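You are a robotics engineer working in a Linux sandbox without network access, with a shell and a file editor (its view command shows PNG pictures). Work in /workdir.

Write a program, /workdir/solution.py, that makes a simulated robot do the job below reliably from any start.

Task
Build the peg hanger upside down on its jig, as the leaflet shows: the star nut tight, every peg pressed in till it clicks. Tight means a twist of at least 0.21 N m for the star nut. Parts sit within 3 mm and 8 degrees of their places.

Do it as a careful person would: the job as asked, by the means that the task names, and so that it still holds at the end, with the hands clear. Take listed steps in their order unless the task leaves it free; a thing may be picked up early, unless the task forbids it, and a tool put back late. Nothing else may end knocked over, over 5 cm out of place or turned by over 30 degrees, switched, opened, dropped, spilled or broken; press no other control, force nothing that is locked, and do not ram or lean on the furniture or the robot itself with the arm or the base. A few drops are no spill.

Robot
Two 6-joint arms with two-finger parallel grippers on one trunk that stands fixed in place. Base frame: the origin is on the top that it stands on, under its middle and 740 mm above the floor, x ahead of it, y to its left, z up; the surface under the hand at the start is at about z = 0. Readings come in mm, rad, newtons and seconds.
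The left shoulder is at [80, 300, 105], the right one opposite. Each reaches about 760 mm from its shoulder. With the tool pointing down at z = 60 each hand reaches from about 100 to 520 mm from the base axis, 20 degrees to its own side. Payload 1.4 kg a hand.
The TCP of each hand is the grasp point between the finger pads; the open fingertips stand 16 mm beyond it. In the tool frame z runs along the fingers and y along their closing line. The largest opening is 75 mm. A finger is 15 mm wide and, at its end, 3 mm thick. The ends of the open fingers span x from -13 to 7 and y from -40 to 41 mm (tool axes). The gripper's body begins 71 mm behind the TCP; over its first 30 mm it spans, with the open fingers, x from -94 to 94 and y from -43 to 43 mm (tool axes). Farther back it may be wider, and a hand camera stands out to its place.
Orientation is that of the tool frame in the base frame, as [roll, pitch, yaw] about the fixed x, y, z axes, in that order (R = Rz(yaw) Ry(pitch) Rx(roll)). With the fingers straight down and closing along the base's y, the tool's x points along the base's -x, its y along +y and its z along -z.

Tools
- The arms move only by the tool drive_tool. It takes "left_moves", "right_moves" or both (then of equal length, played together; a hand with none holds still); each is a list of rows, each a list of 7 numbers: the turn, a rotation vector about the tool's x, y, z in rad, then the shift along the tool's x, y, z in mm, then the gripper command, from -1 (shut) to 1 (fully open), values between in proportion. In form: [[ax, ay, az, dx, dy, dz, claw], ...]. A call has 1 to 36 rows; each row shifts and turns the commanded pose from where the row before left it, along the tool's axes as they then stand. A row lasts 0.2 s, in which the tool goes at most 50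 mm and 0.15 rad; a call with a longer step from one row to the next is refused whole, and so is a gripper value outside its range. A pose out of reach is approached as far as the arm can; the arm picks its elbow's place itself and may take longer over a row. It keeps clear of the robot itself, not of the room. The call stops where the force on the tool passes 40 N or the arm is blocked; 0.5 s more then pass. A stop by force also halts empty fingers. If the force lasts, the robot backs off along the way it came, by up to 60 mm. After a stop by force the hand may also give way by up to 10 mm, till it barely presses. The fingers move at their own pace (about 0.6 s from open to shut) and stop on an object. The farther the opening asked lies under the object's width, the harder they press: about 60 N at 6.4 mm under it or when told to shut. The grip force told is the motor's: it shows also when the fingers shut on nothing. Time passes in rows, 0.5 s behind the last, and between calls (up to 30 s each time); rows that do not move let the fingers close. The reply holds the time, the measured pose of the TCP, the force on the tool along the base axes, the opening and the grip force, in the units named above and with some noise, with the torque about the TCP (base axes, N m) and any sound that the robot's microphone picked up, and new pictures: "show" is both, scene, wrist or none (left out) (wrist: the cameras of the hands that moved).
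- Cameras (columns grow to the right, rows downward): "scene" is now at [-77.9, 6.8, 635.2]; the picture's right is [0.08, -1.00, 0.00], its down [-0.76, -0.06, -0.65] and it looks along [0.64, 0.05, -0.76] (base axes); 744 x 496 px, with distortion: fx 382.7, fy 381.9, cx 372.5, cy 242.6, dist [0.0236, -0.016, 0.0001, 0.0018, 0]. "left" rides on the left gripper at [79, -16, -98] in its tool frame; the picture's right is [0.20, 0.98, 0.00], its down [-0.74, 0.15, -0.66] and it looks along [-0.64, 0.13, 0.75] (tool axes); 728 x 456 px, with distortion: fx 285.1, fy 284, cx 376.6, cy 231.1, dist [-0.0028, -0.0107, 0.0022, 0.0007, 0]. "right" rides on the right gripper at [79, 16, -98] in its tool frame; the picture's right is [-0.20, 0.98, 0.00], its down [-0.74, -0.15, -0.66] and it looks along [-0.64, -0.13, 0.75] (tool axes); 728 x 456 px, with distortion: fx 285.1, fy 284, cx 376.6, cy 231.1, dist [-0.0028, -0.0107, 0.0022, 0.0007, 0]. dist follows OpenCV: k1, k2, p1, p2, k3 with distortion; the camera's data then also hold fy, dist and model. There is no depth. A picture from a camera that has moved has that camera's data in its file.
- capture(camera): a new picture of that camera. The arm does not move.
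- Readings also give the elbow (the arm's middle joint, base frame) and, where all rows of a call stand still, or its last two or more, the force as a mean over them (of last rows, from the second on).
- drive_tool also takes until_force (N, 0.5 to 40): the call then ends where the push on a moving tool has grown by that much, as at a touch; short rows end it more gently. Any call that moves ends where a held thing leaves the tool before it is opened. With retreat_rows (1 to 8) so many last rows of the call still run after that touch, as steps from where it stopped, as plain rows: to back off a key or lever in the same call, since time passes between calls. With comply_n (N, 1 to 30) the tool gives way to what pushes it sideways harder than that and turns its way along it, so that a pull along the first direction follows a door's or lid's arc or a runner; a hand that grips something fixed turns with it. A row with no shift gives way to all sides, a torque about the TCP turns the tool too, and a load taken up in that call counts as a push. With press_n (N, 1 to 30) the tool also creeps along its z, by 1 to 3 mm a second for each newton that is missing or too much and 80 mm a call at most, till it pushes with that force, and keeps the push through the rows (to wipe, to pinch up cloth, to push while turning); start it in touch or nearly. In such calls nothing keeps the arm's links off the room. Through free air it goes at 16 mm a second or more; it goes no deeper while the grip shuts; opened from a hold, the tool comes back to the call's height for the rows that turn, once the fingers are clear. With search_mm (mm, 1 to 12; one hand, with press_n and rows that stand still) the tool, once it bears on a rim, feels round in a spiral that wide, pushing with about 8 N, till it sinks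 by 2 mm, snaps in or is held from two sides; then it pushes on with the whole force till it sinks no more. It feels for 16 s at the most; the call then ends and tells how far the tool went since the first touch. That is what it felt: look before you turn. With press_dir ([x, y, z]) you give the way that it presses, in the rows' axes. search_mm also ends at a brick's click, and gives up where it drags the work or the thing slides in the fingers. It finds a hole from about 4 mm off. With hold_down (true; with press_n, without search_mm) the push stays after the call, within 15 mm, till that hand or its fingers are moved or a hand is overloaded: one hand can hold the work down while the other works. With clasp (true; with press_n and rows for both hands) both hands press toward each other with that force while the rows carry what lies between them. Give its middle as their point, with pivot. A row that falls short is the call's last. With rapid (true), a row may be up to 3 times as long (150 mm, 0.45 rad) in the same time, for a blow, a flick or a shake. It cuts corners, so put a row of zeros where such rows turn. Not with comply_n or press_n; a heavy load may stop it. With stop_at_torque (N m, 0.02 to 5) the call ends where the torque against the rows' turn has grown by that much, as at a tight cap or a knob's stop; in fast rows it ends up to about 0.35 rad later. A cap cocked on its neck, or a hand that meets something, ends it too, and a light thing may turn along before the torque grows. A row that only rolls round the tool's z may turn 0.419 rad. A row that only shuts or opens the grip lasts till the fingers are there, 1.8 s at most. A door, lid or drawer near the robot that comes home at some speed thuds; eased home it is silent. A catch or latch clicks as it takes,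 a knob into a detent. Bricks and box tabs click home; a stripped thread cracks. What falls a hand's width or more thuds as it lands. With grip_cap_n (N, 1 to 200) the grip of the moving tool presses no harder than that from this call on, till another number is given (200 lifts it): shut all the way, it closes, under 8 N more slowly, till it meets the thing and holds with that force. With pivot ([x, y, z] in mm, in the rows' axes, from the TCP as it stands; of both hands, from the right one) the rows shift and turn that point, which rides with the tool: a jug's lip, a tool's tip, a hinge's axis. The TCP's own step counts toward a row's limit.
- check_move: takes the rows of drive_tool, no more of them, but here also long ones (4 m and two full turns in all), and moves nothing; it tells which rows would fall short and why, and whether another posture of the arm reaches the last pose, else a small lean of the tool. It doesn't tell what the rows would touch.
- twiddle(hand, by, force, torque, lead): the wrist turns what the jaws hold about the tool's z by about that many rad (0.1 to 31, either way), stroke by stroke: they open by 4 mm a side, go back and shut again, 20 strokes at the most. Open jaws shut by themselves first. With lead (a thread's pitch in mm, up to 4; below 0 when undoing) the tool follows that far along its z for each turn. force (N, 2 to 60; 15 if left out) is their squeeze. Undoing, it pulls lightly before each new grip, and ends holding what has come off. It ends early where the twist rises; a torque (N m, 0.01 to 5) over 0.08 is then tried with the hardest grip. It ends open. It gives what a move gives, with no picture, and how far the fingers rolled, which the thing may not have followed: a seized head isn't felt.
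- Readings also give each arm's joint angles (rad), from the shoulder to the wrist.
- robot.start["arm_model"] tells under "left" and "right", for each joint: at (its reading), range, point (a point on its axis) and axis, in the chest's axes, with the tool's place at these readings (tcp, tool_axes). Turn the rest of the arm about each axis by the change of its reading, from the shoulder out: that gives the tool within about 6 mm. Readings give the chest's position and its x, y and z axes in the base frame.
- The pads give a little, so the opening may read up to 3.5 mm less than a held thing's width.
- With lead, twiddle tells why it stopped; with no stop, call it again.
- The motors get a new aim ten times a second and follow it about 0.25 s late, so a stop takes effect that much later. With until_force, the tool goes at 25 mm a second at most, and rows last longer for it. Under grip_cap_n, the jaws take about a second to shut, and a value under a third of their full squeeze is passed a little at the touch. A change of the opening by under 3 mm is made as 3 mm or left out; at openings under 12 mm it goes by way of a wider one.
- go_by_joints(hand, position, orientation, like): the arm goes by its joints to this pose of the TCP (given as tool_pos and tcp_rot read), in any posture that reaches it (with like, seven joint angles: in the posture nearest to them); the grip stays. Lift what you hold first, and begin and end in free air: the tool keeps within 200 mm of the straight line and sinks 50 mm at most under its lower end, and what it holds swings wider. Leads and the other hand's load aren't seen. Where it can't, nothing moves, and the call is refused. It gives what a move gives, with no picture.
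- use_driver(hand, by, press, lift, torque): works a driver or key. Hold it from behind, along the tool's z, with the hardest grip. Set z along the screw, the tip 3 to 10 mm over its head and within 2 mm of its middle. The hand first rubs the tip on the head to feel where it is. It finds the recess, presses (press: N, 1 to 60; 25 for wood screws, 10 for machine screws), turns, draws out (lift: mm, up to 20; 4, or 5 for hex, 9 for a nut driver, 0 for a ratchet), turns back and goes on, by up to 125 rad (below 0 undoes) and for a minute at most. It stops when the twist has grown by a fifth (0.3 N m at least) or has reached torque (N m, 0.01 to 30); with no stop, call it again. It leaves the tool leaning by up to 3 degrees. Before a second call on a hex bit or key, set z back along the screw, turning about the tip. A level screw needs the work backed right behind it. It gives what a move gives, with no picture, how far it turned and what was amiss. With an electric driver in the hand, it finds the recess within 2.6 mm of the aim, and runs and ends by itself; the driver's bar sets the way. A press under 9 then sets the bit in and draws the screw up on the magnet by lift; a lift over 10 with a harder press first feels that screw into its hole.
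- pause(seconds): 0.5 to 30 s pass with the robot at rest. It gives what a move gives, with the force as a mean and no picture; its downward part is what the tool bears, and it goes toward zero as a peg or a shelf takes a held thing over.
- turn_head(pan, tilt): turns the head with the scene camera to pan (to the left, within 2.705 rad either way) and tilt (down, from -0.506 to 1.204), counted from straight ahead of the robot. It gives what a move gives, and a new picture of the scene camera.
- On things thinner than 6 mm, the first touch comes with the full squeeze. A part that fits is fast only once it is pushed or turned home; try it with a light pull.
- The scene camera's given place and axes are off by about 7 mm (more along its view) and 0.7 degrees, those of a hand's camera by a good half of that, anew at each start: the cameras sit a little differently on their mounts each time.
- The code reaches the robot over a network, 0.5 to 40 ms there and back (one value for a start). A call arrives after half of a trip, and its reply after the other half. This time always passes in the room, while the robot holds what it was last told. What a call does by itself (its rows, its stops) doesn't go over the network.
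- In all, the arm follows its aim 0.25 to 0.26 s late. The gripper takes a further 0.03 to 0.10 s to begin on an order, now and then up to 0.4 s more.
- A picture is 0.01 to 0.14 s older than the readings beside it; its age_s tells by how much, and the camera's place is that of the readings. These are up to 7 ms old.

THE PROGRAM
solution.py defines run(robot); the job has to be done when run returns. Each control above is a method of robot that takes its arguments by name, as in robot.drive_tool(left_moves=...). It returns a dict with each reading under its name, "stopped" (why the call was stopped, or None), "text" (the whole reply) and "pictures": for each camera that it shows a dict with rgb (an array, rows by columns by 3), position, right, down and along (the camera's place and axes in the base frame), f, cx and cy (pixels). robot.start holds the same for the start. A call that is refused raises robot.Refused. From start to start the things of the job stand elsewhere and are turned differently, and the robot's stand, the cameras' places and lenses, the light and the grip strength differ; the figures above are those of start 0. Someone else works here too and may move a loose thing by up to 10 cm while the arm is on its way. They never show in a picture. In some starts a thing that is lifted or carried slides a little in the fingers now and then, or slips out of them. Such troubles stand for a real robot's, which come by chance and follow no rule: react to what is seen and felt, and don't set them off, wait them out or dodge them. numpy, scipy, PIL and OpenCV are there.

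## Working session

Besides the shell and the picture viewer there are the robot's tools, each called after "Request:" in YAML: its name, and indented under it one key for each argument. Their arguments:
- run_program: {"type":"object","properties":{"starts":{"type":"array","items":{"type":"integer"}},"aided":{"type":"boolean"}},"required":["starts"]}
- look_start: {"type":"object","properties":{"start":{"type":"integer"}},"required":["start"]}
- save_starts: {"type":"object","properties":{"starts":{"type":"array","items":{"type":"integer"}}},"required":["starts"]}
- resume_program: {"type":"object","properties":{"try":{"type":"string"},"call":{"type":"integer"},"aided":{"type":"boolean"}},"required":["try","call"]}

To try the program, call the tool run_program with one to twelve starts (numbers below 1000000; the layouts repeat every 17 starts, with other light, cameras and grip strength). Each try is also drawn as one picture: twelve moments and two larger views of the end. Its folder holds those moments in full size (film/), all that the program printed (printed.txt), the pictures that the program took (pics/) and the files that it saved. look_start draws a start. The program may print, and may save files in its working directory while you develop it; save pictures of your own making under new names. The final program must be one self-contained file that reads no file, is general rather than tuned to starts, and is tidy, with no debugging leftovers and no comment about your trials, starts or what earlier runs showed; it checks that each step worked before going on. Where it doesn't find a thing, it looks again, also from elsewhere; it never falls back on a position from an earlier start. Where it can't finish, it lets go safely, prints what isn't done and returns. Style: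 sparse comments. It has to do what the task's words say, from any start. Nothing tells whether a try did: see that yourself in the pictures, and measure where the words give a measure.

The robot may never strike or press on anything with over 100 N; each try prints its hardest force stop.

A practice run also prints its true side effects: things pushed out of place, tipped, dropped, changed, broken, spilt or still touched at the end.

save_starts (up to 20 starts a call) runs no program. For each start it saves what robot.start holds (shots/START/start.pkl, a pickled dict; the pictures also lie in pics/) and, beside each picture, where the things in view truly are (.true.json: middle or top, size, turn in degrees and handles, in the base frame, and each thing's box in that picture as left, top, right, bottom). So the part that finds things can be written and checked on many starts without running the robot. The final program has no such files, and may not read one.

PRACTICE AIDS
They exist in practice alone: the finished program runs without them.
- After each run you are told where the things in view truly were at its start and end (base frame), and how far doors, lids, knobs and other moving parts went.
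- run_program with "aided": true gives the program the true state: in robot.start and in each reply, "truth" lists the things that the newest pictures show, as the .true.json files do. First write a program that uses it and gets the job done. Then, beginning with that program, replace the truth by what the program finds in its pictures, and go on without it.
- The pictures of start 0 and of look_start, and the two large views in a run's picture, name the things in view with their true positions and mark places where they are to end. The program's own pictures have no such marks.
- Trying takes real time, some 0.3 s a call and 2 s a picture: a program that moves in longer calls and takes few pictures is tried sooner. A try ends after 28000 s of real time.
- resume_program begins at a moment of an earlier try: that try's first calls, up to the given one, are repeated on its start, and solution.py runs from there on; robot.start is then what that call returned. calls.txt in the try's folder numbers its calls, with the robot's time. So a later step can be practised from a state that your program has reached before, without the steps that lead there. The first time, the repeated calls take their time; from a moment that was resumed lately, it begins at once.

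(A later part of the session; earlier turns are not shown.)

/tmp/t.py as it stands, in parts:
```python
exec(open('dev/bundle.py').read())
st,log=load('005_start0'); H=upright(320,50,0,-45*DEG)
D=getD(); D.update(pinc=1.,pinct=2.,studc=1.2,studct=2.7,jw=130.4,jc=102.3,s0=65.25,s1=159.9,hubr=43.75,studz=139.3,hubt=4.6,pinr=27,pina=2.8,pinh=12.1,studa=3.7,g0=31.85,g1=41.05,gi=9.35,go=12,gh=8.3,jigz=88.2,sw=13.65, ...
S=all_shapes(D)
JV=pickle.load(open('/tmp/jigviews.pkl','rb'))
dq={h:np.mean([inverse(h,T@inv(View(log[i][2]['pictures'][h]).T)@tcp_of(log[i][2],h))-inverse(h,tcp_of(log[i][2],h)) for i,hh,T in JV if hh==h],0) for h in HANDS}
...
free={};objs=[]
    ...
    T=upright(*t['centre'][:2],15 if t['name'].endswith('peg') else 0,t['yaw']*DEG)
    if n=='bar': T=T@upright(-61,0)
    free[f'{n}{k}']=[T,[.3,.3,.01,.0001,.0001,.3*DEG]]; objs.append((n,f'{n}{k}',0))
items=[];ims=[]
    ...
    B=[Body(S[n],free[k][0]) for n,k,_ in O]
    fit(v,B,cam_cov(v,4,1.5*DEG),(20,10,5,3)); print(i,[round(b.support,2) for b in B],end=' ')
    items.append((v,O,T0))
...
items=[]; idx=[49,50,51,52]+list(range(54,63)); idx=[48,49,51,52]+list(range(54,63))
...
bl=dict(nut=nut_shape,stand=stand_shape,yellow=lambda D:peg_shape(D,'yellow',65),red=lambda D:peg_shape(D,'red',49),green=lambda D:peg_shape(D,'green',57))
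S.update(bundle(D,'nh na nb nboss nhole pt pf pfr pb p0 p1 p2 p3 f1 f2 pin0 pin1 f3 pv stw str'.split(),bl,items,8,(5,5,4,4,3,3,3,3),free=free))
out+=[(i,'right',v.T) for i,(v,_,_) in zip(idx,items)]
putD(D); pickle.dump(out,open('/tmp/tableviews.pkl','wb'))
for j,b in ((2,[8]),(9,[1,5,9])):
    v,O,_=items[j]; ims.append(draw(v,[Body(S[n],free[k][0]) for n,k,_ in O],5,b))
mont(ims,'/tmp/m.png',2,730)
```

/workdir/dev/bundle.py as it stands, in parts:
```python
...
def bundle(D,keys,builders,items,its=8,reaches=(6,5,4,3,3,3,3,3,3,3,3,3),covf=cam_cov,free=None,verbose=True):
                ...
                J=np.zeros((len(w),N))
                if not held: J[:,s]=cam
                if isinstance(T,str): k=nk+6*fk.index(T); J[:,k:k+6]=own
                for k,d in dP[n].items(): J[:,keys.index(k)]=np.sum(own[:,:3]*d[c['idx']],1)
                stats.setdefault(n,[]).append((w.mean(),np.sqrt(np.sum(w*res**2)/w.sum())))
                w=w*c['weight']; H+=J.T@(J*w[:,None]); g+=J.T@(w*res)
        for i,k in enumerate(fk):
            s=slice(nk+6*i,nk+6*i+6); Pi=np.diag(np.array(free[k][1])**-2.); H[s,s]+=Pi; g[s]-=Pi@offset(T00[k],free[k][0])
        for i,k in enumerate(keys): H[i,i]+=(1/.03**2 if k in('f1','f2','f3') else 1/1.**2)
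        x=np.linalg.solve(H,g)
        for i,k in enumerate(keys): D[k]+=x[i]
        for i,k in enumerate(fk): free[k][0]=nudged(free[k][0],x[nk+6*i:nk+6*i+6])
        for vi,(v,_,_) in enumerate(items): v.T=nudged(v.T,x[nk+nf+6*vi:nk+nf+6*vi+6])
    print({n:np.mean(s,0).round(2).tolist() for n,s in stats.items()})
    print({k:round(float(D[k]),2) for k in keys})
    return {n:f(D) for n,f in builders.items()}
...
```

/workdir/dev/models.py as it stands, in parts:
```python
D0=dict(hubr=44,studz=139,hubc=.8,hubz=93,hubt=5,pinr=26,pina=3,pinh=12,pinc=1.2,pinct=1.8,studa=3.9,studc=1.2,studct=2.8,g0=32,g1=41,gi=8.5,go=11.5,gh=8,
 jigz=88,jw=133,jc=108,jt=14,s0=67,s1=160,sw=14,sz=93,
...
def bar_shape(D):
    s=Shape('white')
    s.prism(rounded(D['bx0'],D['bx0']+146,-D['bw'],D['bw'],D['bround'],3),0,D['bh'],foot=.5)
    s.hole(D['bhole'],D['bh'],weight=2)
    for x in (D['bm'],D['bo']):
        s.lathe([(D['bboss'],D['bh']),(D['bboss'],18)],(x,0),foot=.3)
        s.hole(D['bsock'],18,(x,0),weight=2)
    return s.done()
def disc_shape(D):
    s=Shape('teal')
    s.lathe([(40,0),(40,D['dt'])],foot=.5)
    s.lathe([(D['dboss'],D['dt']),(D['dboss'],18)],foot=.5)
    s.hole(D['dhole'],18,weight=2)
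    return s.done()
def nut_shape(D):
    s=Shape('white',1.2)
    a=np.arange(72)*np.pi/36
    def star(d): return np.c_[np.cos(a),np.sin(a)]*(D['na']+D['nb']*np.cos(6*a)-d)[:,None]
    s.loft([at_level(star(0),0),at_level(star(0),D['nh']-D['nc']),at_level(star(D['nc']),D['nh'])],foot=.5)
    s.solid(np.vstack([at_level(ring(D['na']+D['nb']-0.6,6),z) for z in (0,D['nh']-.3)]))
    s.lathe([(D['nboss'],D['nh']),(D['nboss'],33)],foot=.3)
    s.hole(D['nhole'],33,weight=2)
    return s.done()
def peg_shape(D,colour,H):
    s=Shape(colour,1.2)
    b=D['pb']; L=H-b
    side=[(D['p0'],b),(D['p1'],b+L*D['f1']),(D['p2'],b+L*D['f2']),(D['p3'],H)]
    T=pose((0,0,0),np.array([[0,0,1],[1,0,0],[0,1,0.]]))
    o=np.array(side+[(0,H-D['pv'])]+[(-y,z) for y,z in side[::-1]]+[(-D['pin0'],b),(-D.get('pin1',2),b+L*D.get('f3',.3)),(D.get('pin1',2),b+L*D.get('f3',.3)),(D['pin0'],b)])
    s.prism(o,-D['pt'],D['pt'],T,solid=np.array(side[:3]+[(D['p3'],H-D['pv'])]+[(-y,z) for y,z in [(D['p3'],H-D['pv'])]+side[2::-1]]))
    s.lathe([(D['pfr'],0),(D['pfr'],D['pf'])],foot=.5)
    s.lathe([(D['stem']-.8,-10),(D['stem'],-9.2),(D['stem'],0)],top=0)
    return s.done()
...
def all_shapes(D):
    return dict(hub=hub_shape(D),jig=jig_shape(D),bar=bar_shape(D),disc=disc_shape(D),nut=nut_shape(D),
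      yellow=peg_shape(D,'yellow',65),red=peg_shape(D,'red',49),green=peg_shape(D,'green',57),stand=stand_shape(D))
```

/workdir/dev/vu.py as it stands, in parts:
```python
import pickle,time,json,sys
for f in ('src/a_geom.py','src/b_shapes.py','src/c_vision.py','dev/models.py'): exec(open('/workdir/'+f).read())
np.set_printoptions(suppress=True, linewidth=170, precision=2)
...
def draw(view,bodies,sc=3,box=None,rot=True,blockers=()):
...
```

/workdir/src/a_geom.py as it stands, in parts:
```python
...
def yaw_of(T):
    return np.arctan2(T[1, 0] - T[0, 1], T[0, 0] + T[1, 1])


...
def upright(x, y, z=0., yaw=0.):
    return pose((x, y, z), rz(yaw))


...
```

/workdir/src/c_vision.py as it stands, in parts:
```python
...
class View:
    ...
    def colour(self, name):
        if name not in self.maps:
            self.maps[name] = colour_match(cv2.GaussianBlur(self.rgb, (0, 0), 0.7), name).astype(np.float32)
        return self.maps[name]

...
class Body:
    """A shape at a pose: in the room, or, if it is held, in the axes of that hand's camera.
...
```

View /tmp/m.png

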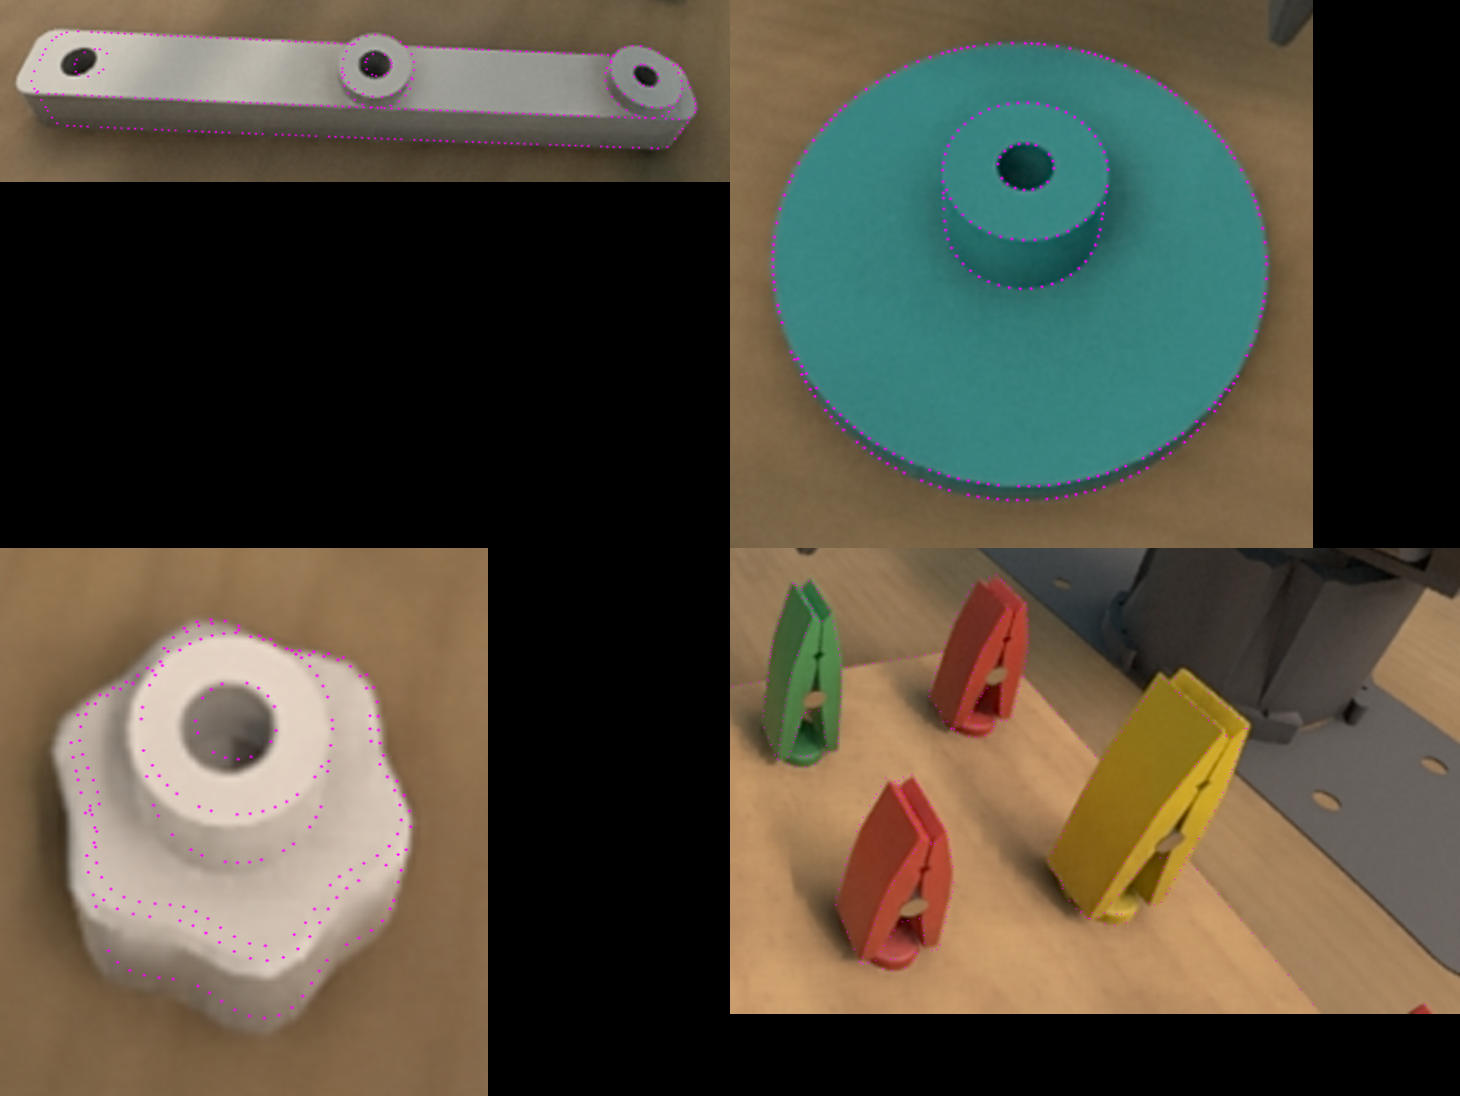

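```bash
cd /workdir; python3 - <<'EOF'
s=open('dev/models.py').read()
s=s.replace("D['bx0']+146","D['bx1']").replace("D0=dict(","D0=dict(bx1=135,bz=18,dr=40,dz=18,nz=33,nph=0,")
s=s.replace("(D['bboss'],18)]","(D['bboss'],D['bz'])]").replace("D['bsock'],18,","D['bsock'],D['bz'],")
s=s.replace("[(40,0),(40,D['dt'])]","[(D['dr'],0),(D['dr'],D['dt'])]").replace("(D['dboss'],18)]","(D['dboss'],D['dz'])]").replace("D['dhole'],18,","D['dhole'],D['dz'],")
s=s.replace("(D['nboss'],33)]","(D['nboss'],D['nz'])]").replace("D['nhole'],33,","D['nhole'],D['nz'],")
s=s.replace("    b=D['pb']; L=H-b\n","    D={**D,**{k[:-2]:v for k,v in D.items() if k.endswith('_'+colour[0])}}; H=D.get('H',H)\n    b=D['pb']; L=H-b\n")
open('dev/models.py','w').write(s)
s=open('/tmp/t.py').read()
s=s.replace("S=all_shapes(D)\n","D.update(bx0=-12,bx1=138,bm=66,bo=127,bround=4,na=16.5,nboss=9,nhole=4,nh=21,f1=.42,p1=8.1)\nfor c,H_ in zip('yrg',(65,49,57)):\n    D['H_'+c]=H_\n    for k in 'p1 p2 p3 f1 f2 pv f3'.split(): D[k+'_'+c]=D[k]\nS=all_shapes(D)\n",1)
s=s.replace("upright(-61,0)","upright(-63,0)").replace("'bx0 bw","'bx1 bz dr dz bx0 bw").replace("print(i,[round(b.support,2) for b in B],end=' ')","")
s=s.replace("'nh na nb nboss nhole pt pf pfr pb p0 p1 p2 p3 f1 f2 pin0 pin1 f3 pv stw str'.split()","'nz nh na nb nboss nhole pt pf pfr pb p0 pin0 pin1 stw str'.split()+[k+'_'+c for c in 'yrg' for k in 'H p1 p2 p3 f1 f2 pv f3'.split()]")
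s=s.replace("[.3,.3,.01,.0001,.0001,.3*DEG]","[.3,.3,.01,.0001,.0001,(10 if n=='nut' else .3)*DEG]").replace("8,(5,5,4,4,3,3,3,3)","10,(8,8,6,5,5,4,4,3,3,3,3)")
s=s.replace("ims.append(draw(v,[Body(S[n],free[k][0]) for n,k,_ in O],5,b))","ims.append(draw(v,[Body(S[n],free[k][0]) for n,k,_ in O],4,b))").replace("(9,[1,5,9])","(9,[9])").replace("(8,[4])","(1,[1])")
s+="\nprint(yaw_of(free['nut13'][0])/DEG)"
open('/tmp/t.py','w').write(s)
s=open('dev/bundle.py').read()
s=s.replace("k in('f1','f2','f3')","k[:2] in('f1','f2','f3')")
open('dev/bundle.py','w').write(s)
EOF
time python3 /tmp/t.py
```

```text
{'bar': [0.81, 0.43], 'disc': [0.81, 0.37]}
{'bx1': 135.54, 'bz': 17.59, 'dr': 40.11, 'dz': 17.78, 'bx0': -11.18, 'bw': 8.01, 'bh': 13.35, 'bm': 63.38, 'bo': 123.71, 'bhole': 3.52, 'bsock': 2.95, 'bboss': 7.88, 'bround': 4.44, 'dt': 4.61, 'dboss': 13.0, 'dhole': 4.43}
48 0.73 49 0.69 51 0.41 52 0.75 54 0.71 55 0.71 56 0.73 57 0.73 58 0.71 59 0.64 60 0.68 61 0.7 62 0.69 {'nut': [0.81, 0.55], 'stand': [0.82, 0.23], 'yellow': [0.79, 0.5], 'red': [0.79, 0.66], 'green': [0.8, 0.47]}
{'nz': 32.94, 'nh': 20.33, 'na': 16.97, 'nb': 0.98, 'nboss': 9.07, 'nhole': 4.22, 'pt': 6.56, 'pf': 5.29, 'pfr': 7.3, 'pb': 4.12, 'p0': 8.85, 'pin0': 5.38, 'pin1': 1.71, 'stw': 77.89, 'str': 4.8, 'H_y': 65.35, 'p1_y': 7.67, 'p2_y': 6.48, 'p3_y': 2.46, 'f1_y': 0.49, 'f2_y': 0.68, 'pv_y': 2.72, 'f3_y': 0.48, 'H_r': 48.63, 'p1_r': 7.07, 'p2_r': 5.97, 'p3_r': 2.36, 'f1_r': 0.52, 'f2_r': 0.69, 'pv_r': 2.65, 'f3_r': 0.52, 'H_g': 57.26, 'p1_g': 7.75, 'p2_g': 6.33, 'p3_g': 2.35, 'f1_g': 0.44, 'f2_g': 0.7, 'pv_g': 2.63, 'f3_g': 0.48}
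-65.44555653786506
real	0m24.664s
user	0m29.310s
sys	0m0.256s
```

View /tmp/m.png

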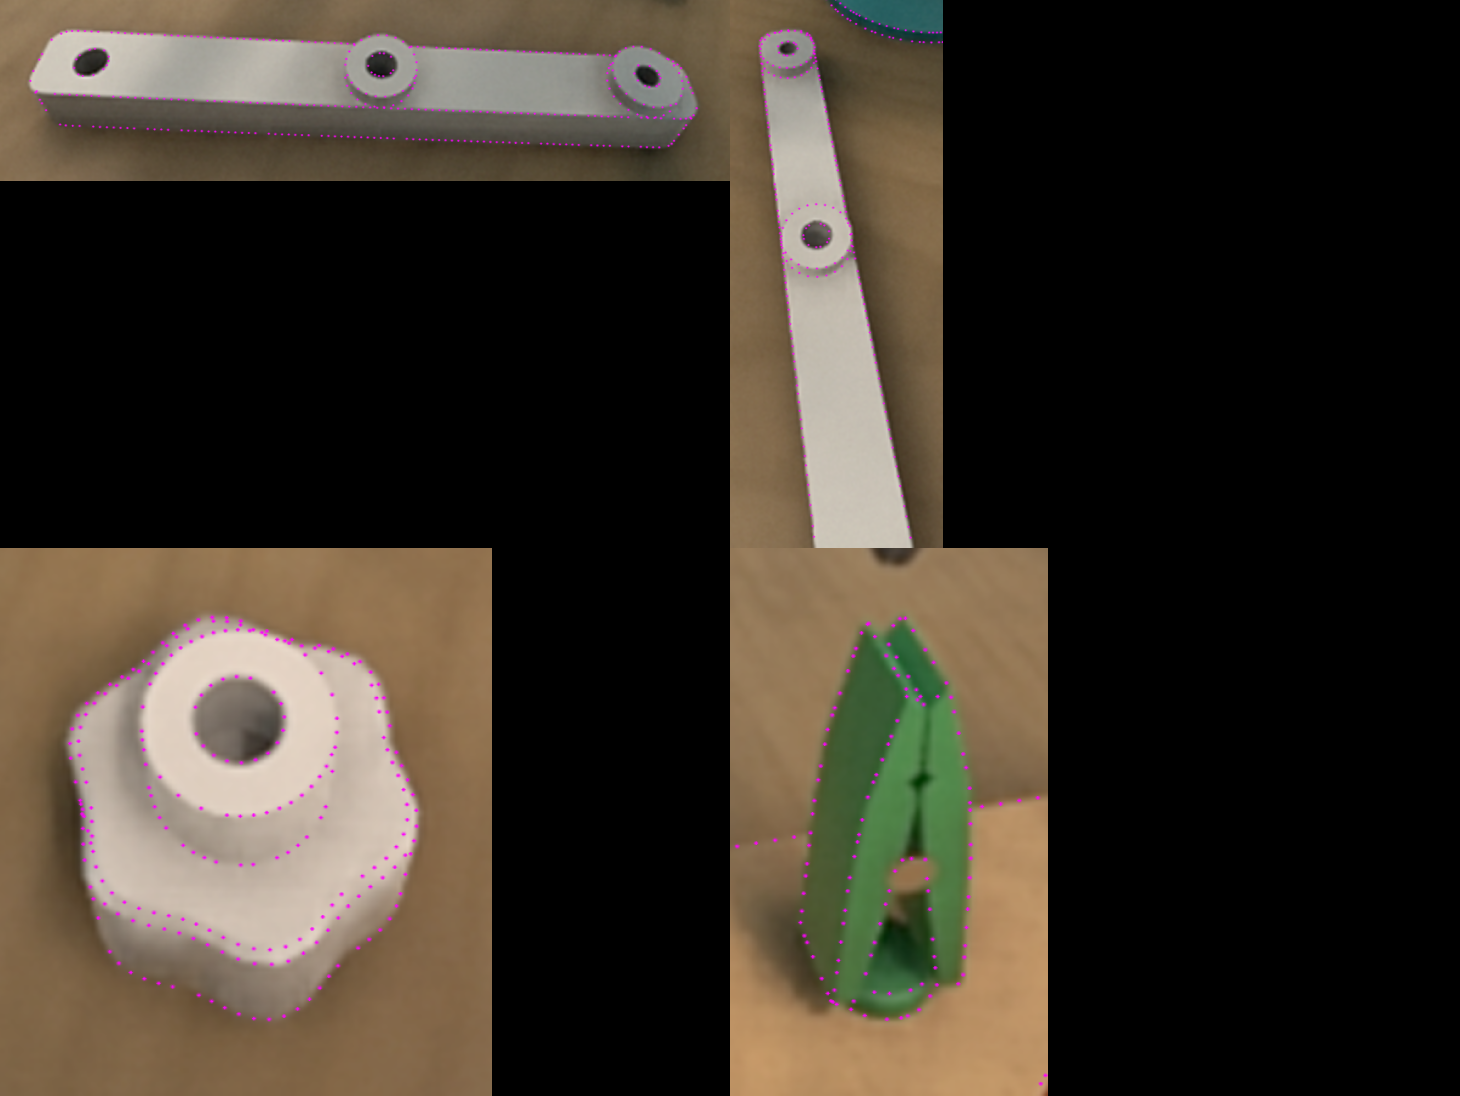

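```bash
cd /workdir && ls -la . src dev runs && cat src/a_geom.py
```

```text
.:
total 40
drwxr-xr-x  8 agent agent 4096 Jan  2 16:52 .
drwxr-xr-x 22 root  root  4096 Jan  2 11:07 ..
drwxr-xr-x  2 agent agent 4096 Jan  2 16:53 dev
drwxr-xr-x  2 agent agent 4096 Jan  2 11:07 pics
drwxr-xr-x  6 agent agent 4096 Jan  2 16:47 runs
drwxr-xr-x 19 agent agent 4096 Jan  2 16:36 shots
-rw-r--r--  1 agent agent 7552 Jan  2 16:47 solution.py
drwxr-xr-x  2 agent agent 4096 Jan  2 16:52 src
drwxr-xr-x  3 agent agent 4096 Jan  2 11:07 start0

dev:
total 48
drwxr-xr-x 2 agent agent 4096 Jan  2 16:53 .
drwxr-xr-x 8 agent agent 4096 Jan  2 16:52 ..
-rw-r--r-- 1 agent agent 2028 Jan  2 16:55 D.json
-rw-r--r-- 1 agent agent 2171 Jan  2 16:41 base0.py
-rw-r--r-- 1 agent agent 2682 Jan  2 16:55 bundle.py
-rw-r--r-- 1 agent agent  764 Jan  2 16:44 crop.py
-rw-r--r-- 1 agent agent 2346 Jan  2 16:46 kin.py
-rw-r--r-- 1 agent agent 1497 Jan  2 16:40 kin0.py
-rw-r--r-- 1 agent agent 3653 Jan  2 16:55 models.py
-rw-r--r-- 1 agent agent  719 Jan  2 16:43 mont.py
-rw-r--r-- 1 agent agent  878 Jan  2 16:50 util.py
-rw-r--r-- 1 agent agent 2097 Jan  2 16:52 vu.py

runs:
total 24
drwxr-xr-x 6 agent agent 4096 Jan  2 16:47 .
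drwxr-xr-x 8 agent agent 4096 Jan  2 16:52 ..
drwxr-xr-x 3 agent agent 4096 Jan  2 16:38 002_start16
drwxr-xr-x 4 agent agent 4096 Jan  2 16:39 003_start0
drwxr-xr-x 4 agent agent 4096 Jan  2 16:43 004_start0
drwxr-xr-x 4 agent agent 4096 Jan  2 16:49 005_start0

src:
total 36
drwxr-xr-x 2 agent agent  4096 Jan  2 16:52 .
drwxr-xr-x 8 agent agent  4096 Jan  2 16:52 ..
-rw-r--r-- 1 agent agent  4153 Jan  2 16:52 a_geom.py
-rw-r--r-- 1 agent agent  4178 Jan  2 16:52 b_shapes.py
-rw-r--r-- 1 agent agent 10319 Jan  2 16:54 c_vision.py
"""Builds the peg hanger on its jig. Lengths are in mm, angles in rad, poses are 4 x 4 matrices."""
import itertools
import re

import cv2
import numpy as np
from scipy import ndimage
from scipy.spatial import ConvexHull
from scipy.spatial.transform import Rotation

DEG = np.pi / 180
UP = np.array([0., 0, 1])
HANDS = ('left', 'right')


# ---------------------------------------------------------------- geometry

def rx(a):
    c, s = np.cos(a), np.sin(a)
    return np.array([[1, 0, 0], [0, c, -s], [0, s, c]])


def ry(a):
    c, s = np.cos(a), np.sin(a)
    return np.array([[c, 0, s], [0, 1, 0], [-s, 0, c]])


def rz(a):
    c, s = np.cos(a), np.sin(a)
    return np.array([[c, -s, 0], [s, c, 0], [0, 0, 1]])


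def pose(p=(0, 0, 0), R=None):
    T = np.eye(4)
    T[:3, 3] = p
    if R is not None:
        T[:3, :3] = R
    return T


def inv(T):
    return pose(-T[:3, :3].T @ T[:3, 3], T[:3, :3].T)


def apply(T, X):
    return np.asarray(X, float) @ T[:3, :3].T + T[:3, 3]


def shifted(T, d):
    return pose(T[:3, 3] + d, T[:3, :3])


def rotvec(R):
    return Rotation.from_matrix(R).as_rotvec()


def rotmat(v):
    return cv2.Rodrigues(np.asarray(v, float))[0]


def nudged(T, v):
    """T moved by v = (shift, turn), given in its own axes."""
    return T @ pose(v[:3], rotmat(v[3:]))


def offset(A, B):
    """The v for which nudged(A, v) is B."""
    D = inv(A) @ B
    return np.r_[D[:3, 3], rotvec(D[:3, :3])]


def blend(A, B, s):
    return nudged(A, s * offset(A, B))


def wrap(a, period=2 * np.pi):
    return (a + period / 2) % period - period / 2


def yaw_of(T):
    return np.arctan2(T[1, 0] - T[0, 1], T[0, 0] + T[1, 1])


def tilt_of(T):
    return np.arccos(np.clip(T[2, 2], -1, 1))


def upright(x, y, z=0., yaw=0.):
    return pose((x, y, z), rz(yaw))


def unit(v):
    v = np.asarray(v, float)
    return v / np.maximum(np.linalg.norm(v, axis=-1, keepdims=True), 1e-12)


def norm(v):
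    return np.linalg.norm(v, axis=-1)


# ---------------------------------------------------------------- arm kinematics

BASE = {'left': np.array([60., 300, 0]), 'right': np.array([60., -300, 0])}
SIDE = {'left': 1., 'right': -1.}
FLIP = np.diag([-1., 1, -1])
Q_LOW = np.array([-2.55, -1.535, -1.08, -3.106, -1.535, -2.059])
Q_HIGH = np.array([2.55, 2.059, 1.483, -0.035, 1.535, 2.059])
UPPER, FORE, FORE_ANGLE = 264., np.hypot(245, 60), np.arctan2(245, 60)


def chain(hand, q):
    """A point and the axis of each joint, and the pose of the TCP."""
    R = rz(q[0])
    points, axes = [BASE[hand]], [UP]
    p = BASE[hand] + R @ [20, 0, 105]
    for i, link in ((1, [0, 0, UPPER]), (2, [245, 0, 60]), (3, [0, 0, -74])):
        points.append(p)
        axes.append(R[:, 1])
        R = R @ ry(q[i])
        p = p + R @ link
    points += [p, p]
    axes.append(R[:, 0])
    R = R @ rx(q[4])
    axes.append(R[:, 2])
    R = R @ rz(q[5])
    return np.array(points), np.array(axes), pose(p + R @ [-44, 0, -166.3], R @ FLIP)


def forward(hand, q):
    return chain(hand, q)[2]


def jacobian(hand, q, at=None):
    points, axes, T = chain(hand, q)
    return np.vstack([np.cross(axes, (T[:3, 3] if at is None else at) - points).T, axes.T])


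def inverse(hand, T):
    """Joint angles for a pose of the TCP; beyond reach the elbow's angle comes out past its limit."""
    w = apply(T, [-44, 0, -166.3]) - BASE[hand]
    q1 = np.arctan2(w[1], w[0])
    M = rz(-q1) @ T[:3, :3] @ FLIP
    pitch = np.arctan2(M[0, 2], M[2, 2])
    x = np.hypot(w[0], w[1]) - 20 + 74 * np.sin(pitch)
    z = w[2] - 105 + 74 * np.cos(pitch)
    c = (x * x + z * z - UPPER ** 2 - FORE ** 2) / (2 * UPPER * FORE)
    bend = np.arccos(np.clip(c, -1, 1)) - max(c - 1, 0)
    q2 = np.arctan2(x, z) - np.arctan2(FORE * np.sin(bend), UPPER + FORE * np.cos(bend))
    q3 = bend - FORE_ANGLE
    return np.array([q1, q2, q3, pitch - q2 - q3, np.arcsin(np.clip(-M[1, 2], -1, 1)), np.arctan2(M[1, 0], M[1, 1])])


def joint_room(q):
    return min(np.min(q - Q_LOW), np.min(Q_HIGH - q))


def pointing(heading, lean):
    """Tool axes with the fingers leaning from straight down toward the heading, closing level."""
    return rz(heading) @ ry(-lean) @ FLIP
```

```bash
cd /workdir && cat src/b_shapes.py src/c_vision.py
```

```text
# ---------------------------------------------------------------- shapes of the parts

def ring(r, count, centre=(0, 0)):
    a = np.arange(count) * 2 * np.pi / count
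    return np.c_[r * np.cos(a), r * np.sin(a)] + centre


def rounded(x0, x1, y0, y1, r, count=4):
    a = np.linspace(0, np.pi / 2, count + 1)
    corners = ((x1 - r, y1 - r), (x0 + r, y1 - r), (x0 + r, y0 + r), (x1 - r, y0 + r))
    return np.vstack([np.c_[np.cos(a + k * np.pi / 2), np.sin(a + k * np.pi / 2)] * r + c for k, c in enumerate(corners)])


def oblong(x0, x1, y0, y1):
    return np.array([[x1, y1], [x0, y1], [x0, y0], [x1, y0]], float)


def at_level(outline, z):
    return np.c_[outline, np.full(len(outline), z)]


class Shape:
    """Points along the edges of a part, and the convex solids that hide what lies behind them."""
    PLANES = 18

    def __init__(self, colour, spacing=1.5):
        self.colour, self.step = colour, spacing
        self.rows, self.hulls = [], []

    def edge(self, a, b, n1, n2, T, weight=1., inner=0):
        length = norm(b - a)
        count = max(1, round(length / self.step + 0.013))
        if weight > 0:
            smooth = np.dot(n1, n2) > 0.85
            rest = np.r_[T[:3, :3] @ (b - a) / length, T[:3, :3] @ n1, T[:3, :3] @ n2, smooth, length / count, weight, inner]
            s = (np.arange(count)[:, None] + 0.5) / count
            self.rows.append(np.c_[apply(T, a + s * (b - a)), np.tile(rest, (count, 1))])

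    def solid(self, corners, T=np.eye(4)):
        self.hulls.append(apply(T, corners))

    def loft(self, loops, T=np.eye(4), foot=1., top=1., weight=1.):
        """Edges of a closed skin over anticlockwise loops of points, from the lowest up."""
        loops = np.array(loops)
        ahead = np.roll(loops, -1, 1)
        sides = unit(np.cross(ahead[1:] - loops[:-1], loops[1:] - ahead[:-1]))
        faces = np.concatenate([np.broadcast_to(-UP, sides[:1].shape), sides, np.broadcast_to(UP, sides[:1].shape)])
        for k, i in itertools.product(range(len(loops)), range(loops.shape[1])):
            part = foot if k == 0 else top if k == len(loops) - 1 else 1
            self.edge(loops[k, i], ahead[k, i], faces[k, i], faces[k + 1, i], T, weight * part)
            if k:
                self.edge(loops[k - 1, i], loops[k, i], sides[k - 1, i - 1], sides[k - 1, i], T, weight)

    def prism(self, outline, z0, z1, T=np.eye(4), solid=None, **weights):
        self.loft([at_level(outline, z0), at_level(outline, z1)], T, **weights)
        solid = outline if solid is None else solid
        if len(solid):
            self.solid(np.vstack([at_level(solid, z0), at_level(solid, z1)]), T)

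    def lathe(self, profile, centre=(0, 0), T=np.eye(4), **weights):
        """A round body from (radius, z) pairs."""
        wide = max(r for r, _ in profile)
        count = 24 if wide < 14 else 96
        self.loft([at_level(ring(r * (1 + 3.3 / count ** 2), count, centre), z) for r, z in profile], T, **weights)
        (r0, z0), (r1, z1) = profile[0], profile[-1]
        z1 -= (wide - r1) / 2
        self.solid(np.vstack([at_level(ring(wide, 16, centre), z) for z in (z0 + (wide - r0) / 2, z1)]), T)

    def hole(self, r, z, centre=(0, 0), T=np.eye(4), weight=1.):
        rim = at_level(ring(r * 1.008, 20, centre), z)
        for a, b in zip(rim, np.roll(rim, -1, 0)):
            self.edge(a, b, UP, unit(np.r_[centre, z] - (a + b) / 2), T, weight, inner=1)

    def done(self):
        rows = np.vstack(self.rows)
        self.points, self.tangents, self.normal1, self.normal2 = (rows[:, k:k + 3] for k in (0, 3, 6, 9))
        self.smooth, self.spacing, self.weight, self.inner = rows[:, 12] > 0, rows[:, 13], rows[:, 14], rows[:, 15]
        self.rank = np.arange(len(rows)) * 0.618034 % 1
        planes = []
        for corners in self.hulls:
            eq = np.unique(ConvexHull(corners).equations.round(6), axis=0)
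            planes.append(np.resize(eq, (self.PLANES, 4)) + [0, 0, 0, 0.2])
        centres = np.array([(c.min(0) + c.max(0)) / 2 for c in self.hulls])
        self.solids = np.array(planes), centres, np.array([norm(c - m).max() for c, m in zip(self.hulls, centres)])
        return self


# ---------------------------------------------------------------- pictures

def ramp(x, zero, one):
    return np.clip((x - zero) / (one - zero), 0, 1)


def colour_match(rgb, colour):
    """How well each colour (last axis, 0 to 255) fits a material, from 0 to 1."""
    hsv = cv2.cvtColor(np.asarray(rgb, np.float32).reshape(1, -1, 3), cv2.COLOR_RGB2HSV).reshape(rgb.shape)
    h, s, v = hsv[..., 0], hsv[..., 1], hsv[..., 2]

    def hue(middle, half, soft):
        return ramp(np.abs(wrap(h - middle, 360)), half + soft, half)
    if colour == 'teal':
        return hue(178, 12, 8) * ramp(s, .3, .5) * ramp(v, 12, 25)
    if colour == 'white':
        return ramp(s, .42, .28) * ramp(v, 45, 80)
    if colour == 'red':
        return hue(0, 12, 7) * ramp(s, .5, .62) * ramp(v, 25, 45)
    if colour == 'yellow':
        return hue(50, 8, 5) * ramp(s, .62, .75) * ramp(v, 30, 55)
    if colour == 'green':
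        return hue(125, 28, 15) * ramp(s, .25, .4) * ramp(v, 15, 30)
    if colour == 'wood':
        return hue(27, 13, 10) * ramp(s, .2, .35)
    return ramp(v, 130, 70) * ramp(s * v, 45, 25)


class View:
    """One picture, its lens, and the pose of its camera."""

    def __init__(self, picture):
        self.rgb = picture['rgb'].astype(np.float32)
        self.K = np.array([[picture['f'], 0, picture['cx']], [0, picture.get('fy', picture['f']), picture['cy']], [0, 0, 1]])
        self.dist = np.array(picture.get('dist', np.zeros(5)), float)
        axes = np.array([picture['right'], picture['down'], picture['along']]).T
        self.T = pose(picture['position'], Rotation.from_matrix(axes).as_matrix())
        self.size = np.array(self.rgb.shape[1::-1])
        self.hidden = np.zeros(self.rgb.shape[:2], bool)
        self.maps = {}

    def colour(self, name):
        if name not in self.maps:
            self.maps[name] = colour_match(cv2.GaussianBlur(self.rgb, (0, 0), 0.7), name).astype(np.float32)
        return self.maps[name]

    def pixels(self, X):
        """Pixels of points given in the camera's axes."""
        z = np.maximum(X[..., 2], 1.)
        x, y = X[..., 0] / z, X[..., 1] / z
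        k1, k2, p1, p2, k3 = self.dist
        r2 = np.minimum(x * x + y * y, 3.)
        g = 1 + r2 * (k1 + r2 * (k2 + r2 * k3))
        u = x * g + 2 * p1 * x * y + p2 * (r2 + 2 * x * x)
        v = y * g + p1 * (r2 + 2 * y * y) + 2 * p2 * x * y
        return np.stack([u * self.K[0, 0] + self.K[0, 2], v * self.K[1, 1] + self.K[1, 2]], -1)

    def project(self, X):
        return self.pixels(apply(inv(self.T), X))

    def rays(self, uv):
        xy = cv2.undistortPoints(np.asarray(uv, float).reshape(-1, 1, 2), self.K, self.dist).reshape(-1, 2)
        return unit(np.c_[xy, np.ones(len(xy))] @ self.T[:3, :3].T)

    def on_level(self, uv, z):
        d = self.rays(uv)
        return self.T[:3, 3] + d * ((z - self.T[2, 3]) / np.minimum(d[:, 2], -1e-3))[:, None]

    def shows(self, uv, border=3):
        ok = np.all((uv > border) & (uv < self.size - 1 - border), -1)
        ij = np.clip(uv, 0, self.size - 1).round().astype(int)
        return ok & ~self.hidden[ij[..., 1], ij[..., 0]]


def sample(image, uv):
    uv = uv.astype(np.float32)
    return cv2.remap(image, uv[..., 0], uv[..., 1], cv2.INTER_LINEAR, borderMode=cv2.BORDER_REPLICATE)


# ---------------------------------------------------------------- fitting shapes to edges

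def free_of(solids, eye, X):
    """Which points X are seen from eye past the convex solids (planes, centres, radii)."""
    planes, centres, radii = solids
    free = np.ones(len(X), bool)
    d = X - eye
    length = norm(d)
    d = d / length[:, None]
    to = centres - eye
    along = d @ to.T
    near = (np.sum(to * to, 1) - along ** 2 < radii ** 2) & (along - radii < length[:, None]) & (along + radii > 0)
    i, j = np.nonzero(near)
    if len(i):
        rate = np.einsum('nkc,nc->nk', planes[j, :, :3], d[i])
        gap = -(planes[:, :, :3] @ eye + planes[:, :, 3])[j]
        t = gap / np.where(np.abs(rate) < 1e-9, 1e-9, rate)
        enter = np.max(np.where(rate < -1e-9, t, 0), 1)
        leave = np.minimum(np.min(np.where(rate >= -1e-9, t, 1e9), 1), length[i])
        free[i[enter < leave]] = False
    return free


class Body:
    """A shape at a pose: in the room, or, if it is held, in the axes of that hand's camera.
    slack holds how far the pose may be off, along and about its own axes."""

    def __init__(self, shape, T, slack=None, held=False):
        self.shape, self.T, self.held = shape, T.copy(), held
        self.slack = None if slack is None else np.array(slack, float)
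        self.support = self.seen = 0.
        self.cov = None

    def in_camera(self, view):
        return self.T if self.held else inv(view.T) @ self.T


def visible_edges(view, body, others):
    """Indices of the body's edge points that the picture should show, about 3 px apart."""
    e, C = body.shape, body.in_camera(view)
    eye = inv(C)[:3, 3]
    sight = unit(eye - e.points)
    f1, f2 = np.sum(sight * e.normal1, 1), np.sum(sight * e.normal2, 1)
    outline = (f1 > 0) != (f2 > 0)
    narrow = (np.minimum(f1, f2) > 0) & (np.minimum(f1, f2) < 0.1)
    keep = np.where(e.smooth, outline, np.maximum(f1, f2) > 0.03) & ~(narrow & ~e.smooth & (e.inner == 0))
    across = norm(np.cross(sight, e.tangents))
    keep &= (across > 0.3) & (e.rank < across * e.spacing * view.K[0, 0] / norm(eye - e.points) / 3)
    idx = np.nonzero(keep)[0]
    X = apply(C, e.points[idx])
    idx = idx[(X[:, 2] > 15) & view.shows(view.pixels(X))]
    for other in others:
        if len(idx):
            D = inv(other.in_camera(view))
            idx = idx[free_of(other.shape.solids, D[:3, 3], apply(D @ C, e.points[idx]))]
    return idx, outline[idx], (e.normal1 + e.normal2)[idx]


def edge_candidates(view, body, others, reach):
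    """For each visible edge point: its pixel, the direction across the edge, and the likely edges on that line."""
    idx, outline, out = visible_edges(view, body, others)
    if len(idx) < 3:
        return None
    e, C = body.shape, body.in_camera(view)
    X = apply(C, e.points[idx])
    uv = view.pixels(X)
    along = unit(view.pixels(X + 0.1 * e.tangents[idx] @ C[:3, :3].T) - uv)
    n = along[:, ::-1] * [1, -1]
    rim = e.inner[idx] > 0
    out = np.where(rim[:, None], e.normal2[idx], out)
    n *= np.where(np.sum((view.pixels(X + 0.1 * out @ C[:3, :3].T) - uv) * n, 1) < 0, -1, 1)[:, None]
    steps = np.arange(-reach - 3, reach + 4.)
    line = uv[:, None] + steps[:, None] * n[:, None]
    rgb = sum(sample(view.rgb, line + k * along[:, None]) for k in (-1, 0, 1)) / 3
    slope = (rgb[:, 2:] - rgb[:, :-2]) / 2
    grad = norm(slope)
    mid, low, high = grad[:, 2:-2], grad[:, 1:-3], grad[:, 3:-1]
    where = steps[3:-3] + np.clip(0.5 * (high - low) / np.maximum(2 * mid - low - high, 1e-6), -.5, .5)
    contrast = mid / (norm(rgb[:, 3:-3]) + 40)
    like = (mid >= low) * (mid > high) * contrast ** 2 / (contrast ** 2 + 0.025 ** 2)
    match = sample(view.colour(e.colour), line)
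    inside, outside = np.maximum(match[:, :-6], match[:, 1:-5]), match[:, 6:]
    darker = slope[:, 2:-2].sum(-1) < 0
    like *= np.where(rim[:, None], (0.1 + 0.9 * inside) * darker,
                     np.where(outline[:, None], (0.03 + 0.97 * inside) * (1 - 0.6 * outside),
                              (0.1 + 0.9 * inside) * (0.3 + 0.7 * outside) * 0.6))
    like *= view.shows(line[:, 3:-3], 1)
    best = np.argsort(-like, 1)[:, :4]
    return dict(idx=idx, points=e.points[idx], uv=uv, n=n, weight=e.weight[idx],
                where=np.take_along_axis(where, best, 1), like=np.take_along_axis(like, best, 1))


def edge_pull(view, body, c, sigma):
    """Residuals across the edges, their weights, and their slopes for the body's and the camera's pose."""
    C = body.in_camera(view)
    X = apply(C, c['points'])
    miss = c['where'] - np.sum((view.pixels(X) - c['uv']) * c['n'], 1)[:, None]
    w = c['like'] * np.exp(-0.5 * (miss / sigma) ** 2)
    total = w.sum(1)
    residual = (w * miss).sum(1) / np.maximum(total, 1e-9)
    g = c['n'] * view.K[0, 0] / X[:, 2:]
    g = np.c_[g, -np.sum(g * X[:, :2], 1) / X[:, 2]]
    own = g @ C[:3, :3]
    return residual, total / (total + 0.08), np.c_[own, np.cross(c['points'], own)], -np.c_[g, np.cross(X, g)]


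def fit(view, bodies, camera_cov=None, reaches=(10, 5, 3), blockers=()):
    """Moves the camera and the bodies, as far as their slack lets them, till the shapes lie on the picture's edges."""
    loose = [b for b in bodies if b.slack is not None]
    start = [view.T.copy()] + [b.T.copy() for b in loose]
    priors = [np.eye(6) * 1e12 if camera_cov is None else np.linalg.inv(camera_cov)]
    priors += [np.diag(b.slack ** -2.) if b.slack.ndim == 1 else np.linalg.inv(b.slack) for b in loose]
    size = 6 * len(start)
    for reach in reaches:
        found = [(b, edge_candidates(view, b, list(bodies) + list(blockers), reach)) for b in bodies]
        for sigma in np.geomspace(reach * 0.6, max(reach * 0.2, 0.6), 5):
            H, rhs = np.zeros((size, size)), np.zeros(size)
            for b, c in found:
                if c is None:
                    b.support = b.seen = 0.
                    continue
                residual, w, own, camera = edge_pull(view, b, c, sigma)
                b.seen, b.support, b.last = c['weight'].sum(), np.average(w, weights=c['weight']), (c, residual, w)
                J = np.zeros((len(w), size))
                if not b.held:
                    J[:, :6] = camera
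                if b.slack is not None:
                    k = 6 + 6 * loose.index(b)
                    J[:, k:k + 6] = own
                w = w * c['weight'] / (0.5 + sigma) ** 2
                H += J.T @ (J * w[:, None])
                rhs += J.T @ (w * residual)
            for k, thing in enumerate([view] + loose):
                s = slice(6 * k, 6 * k + 6)
                H[s, s] += priors[k]
                rhs[s] -= priors[k] @ offset(start[k], thing.T)
            cov = np.linalg.inv(H)
            step = cov @ rhs
            for k, thing in enumerate([view] + loose):
                thing.T = nudged(thing.T, step[6 * k:6 * k + 6])
                thing.cov = cov[6 * k:6 * k + 6, 6 * k:6 * k + 6]
    view.joint_cov = cov
    return sum(b.support * b.seen for b in bodies)
```

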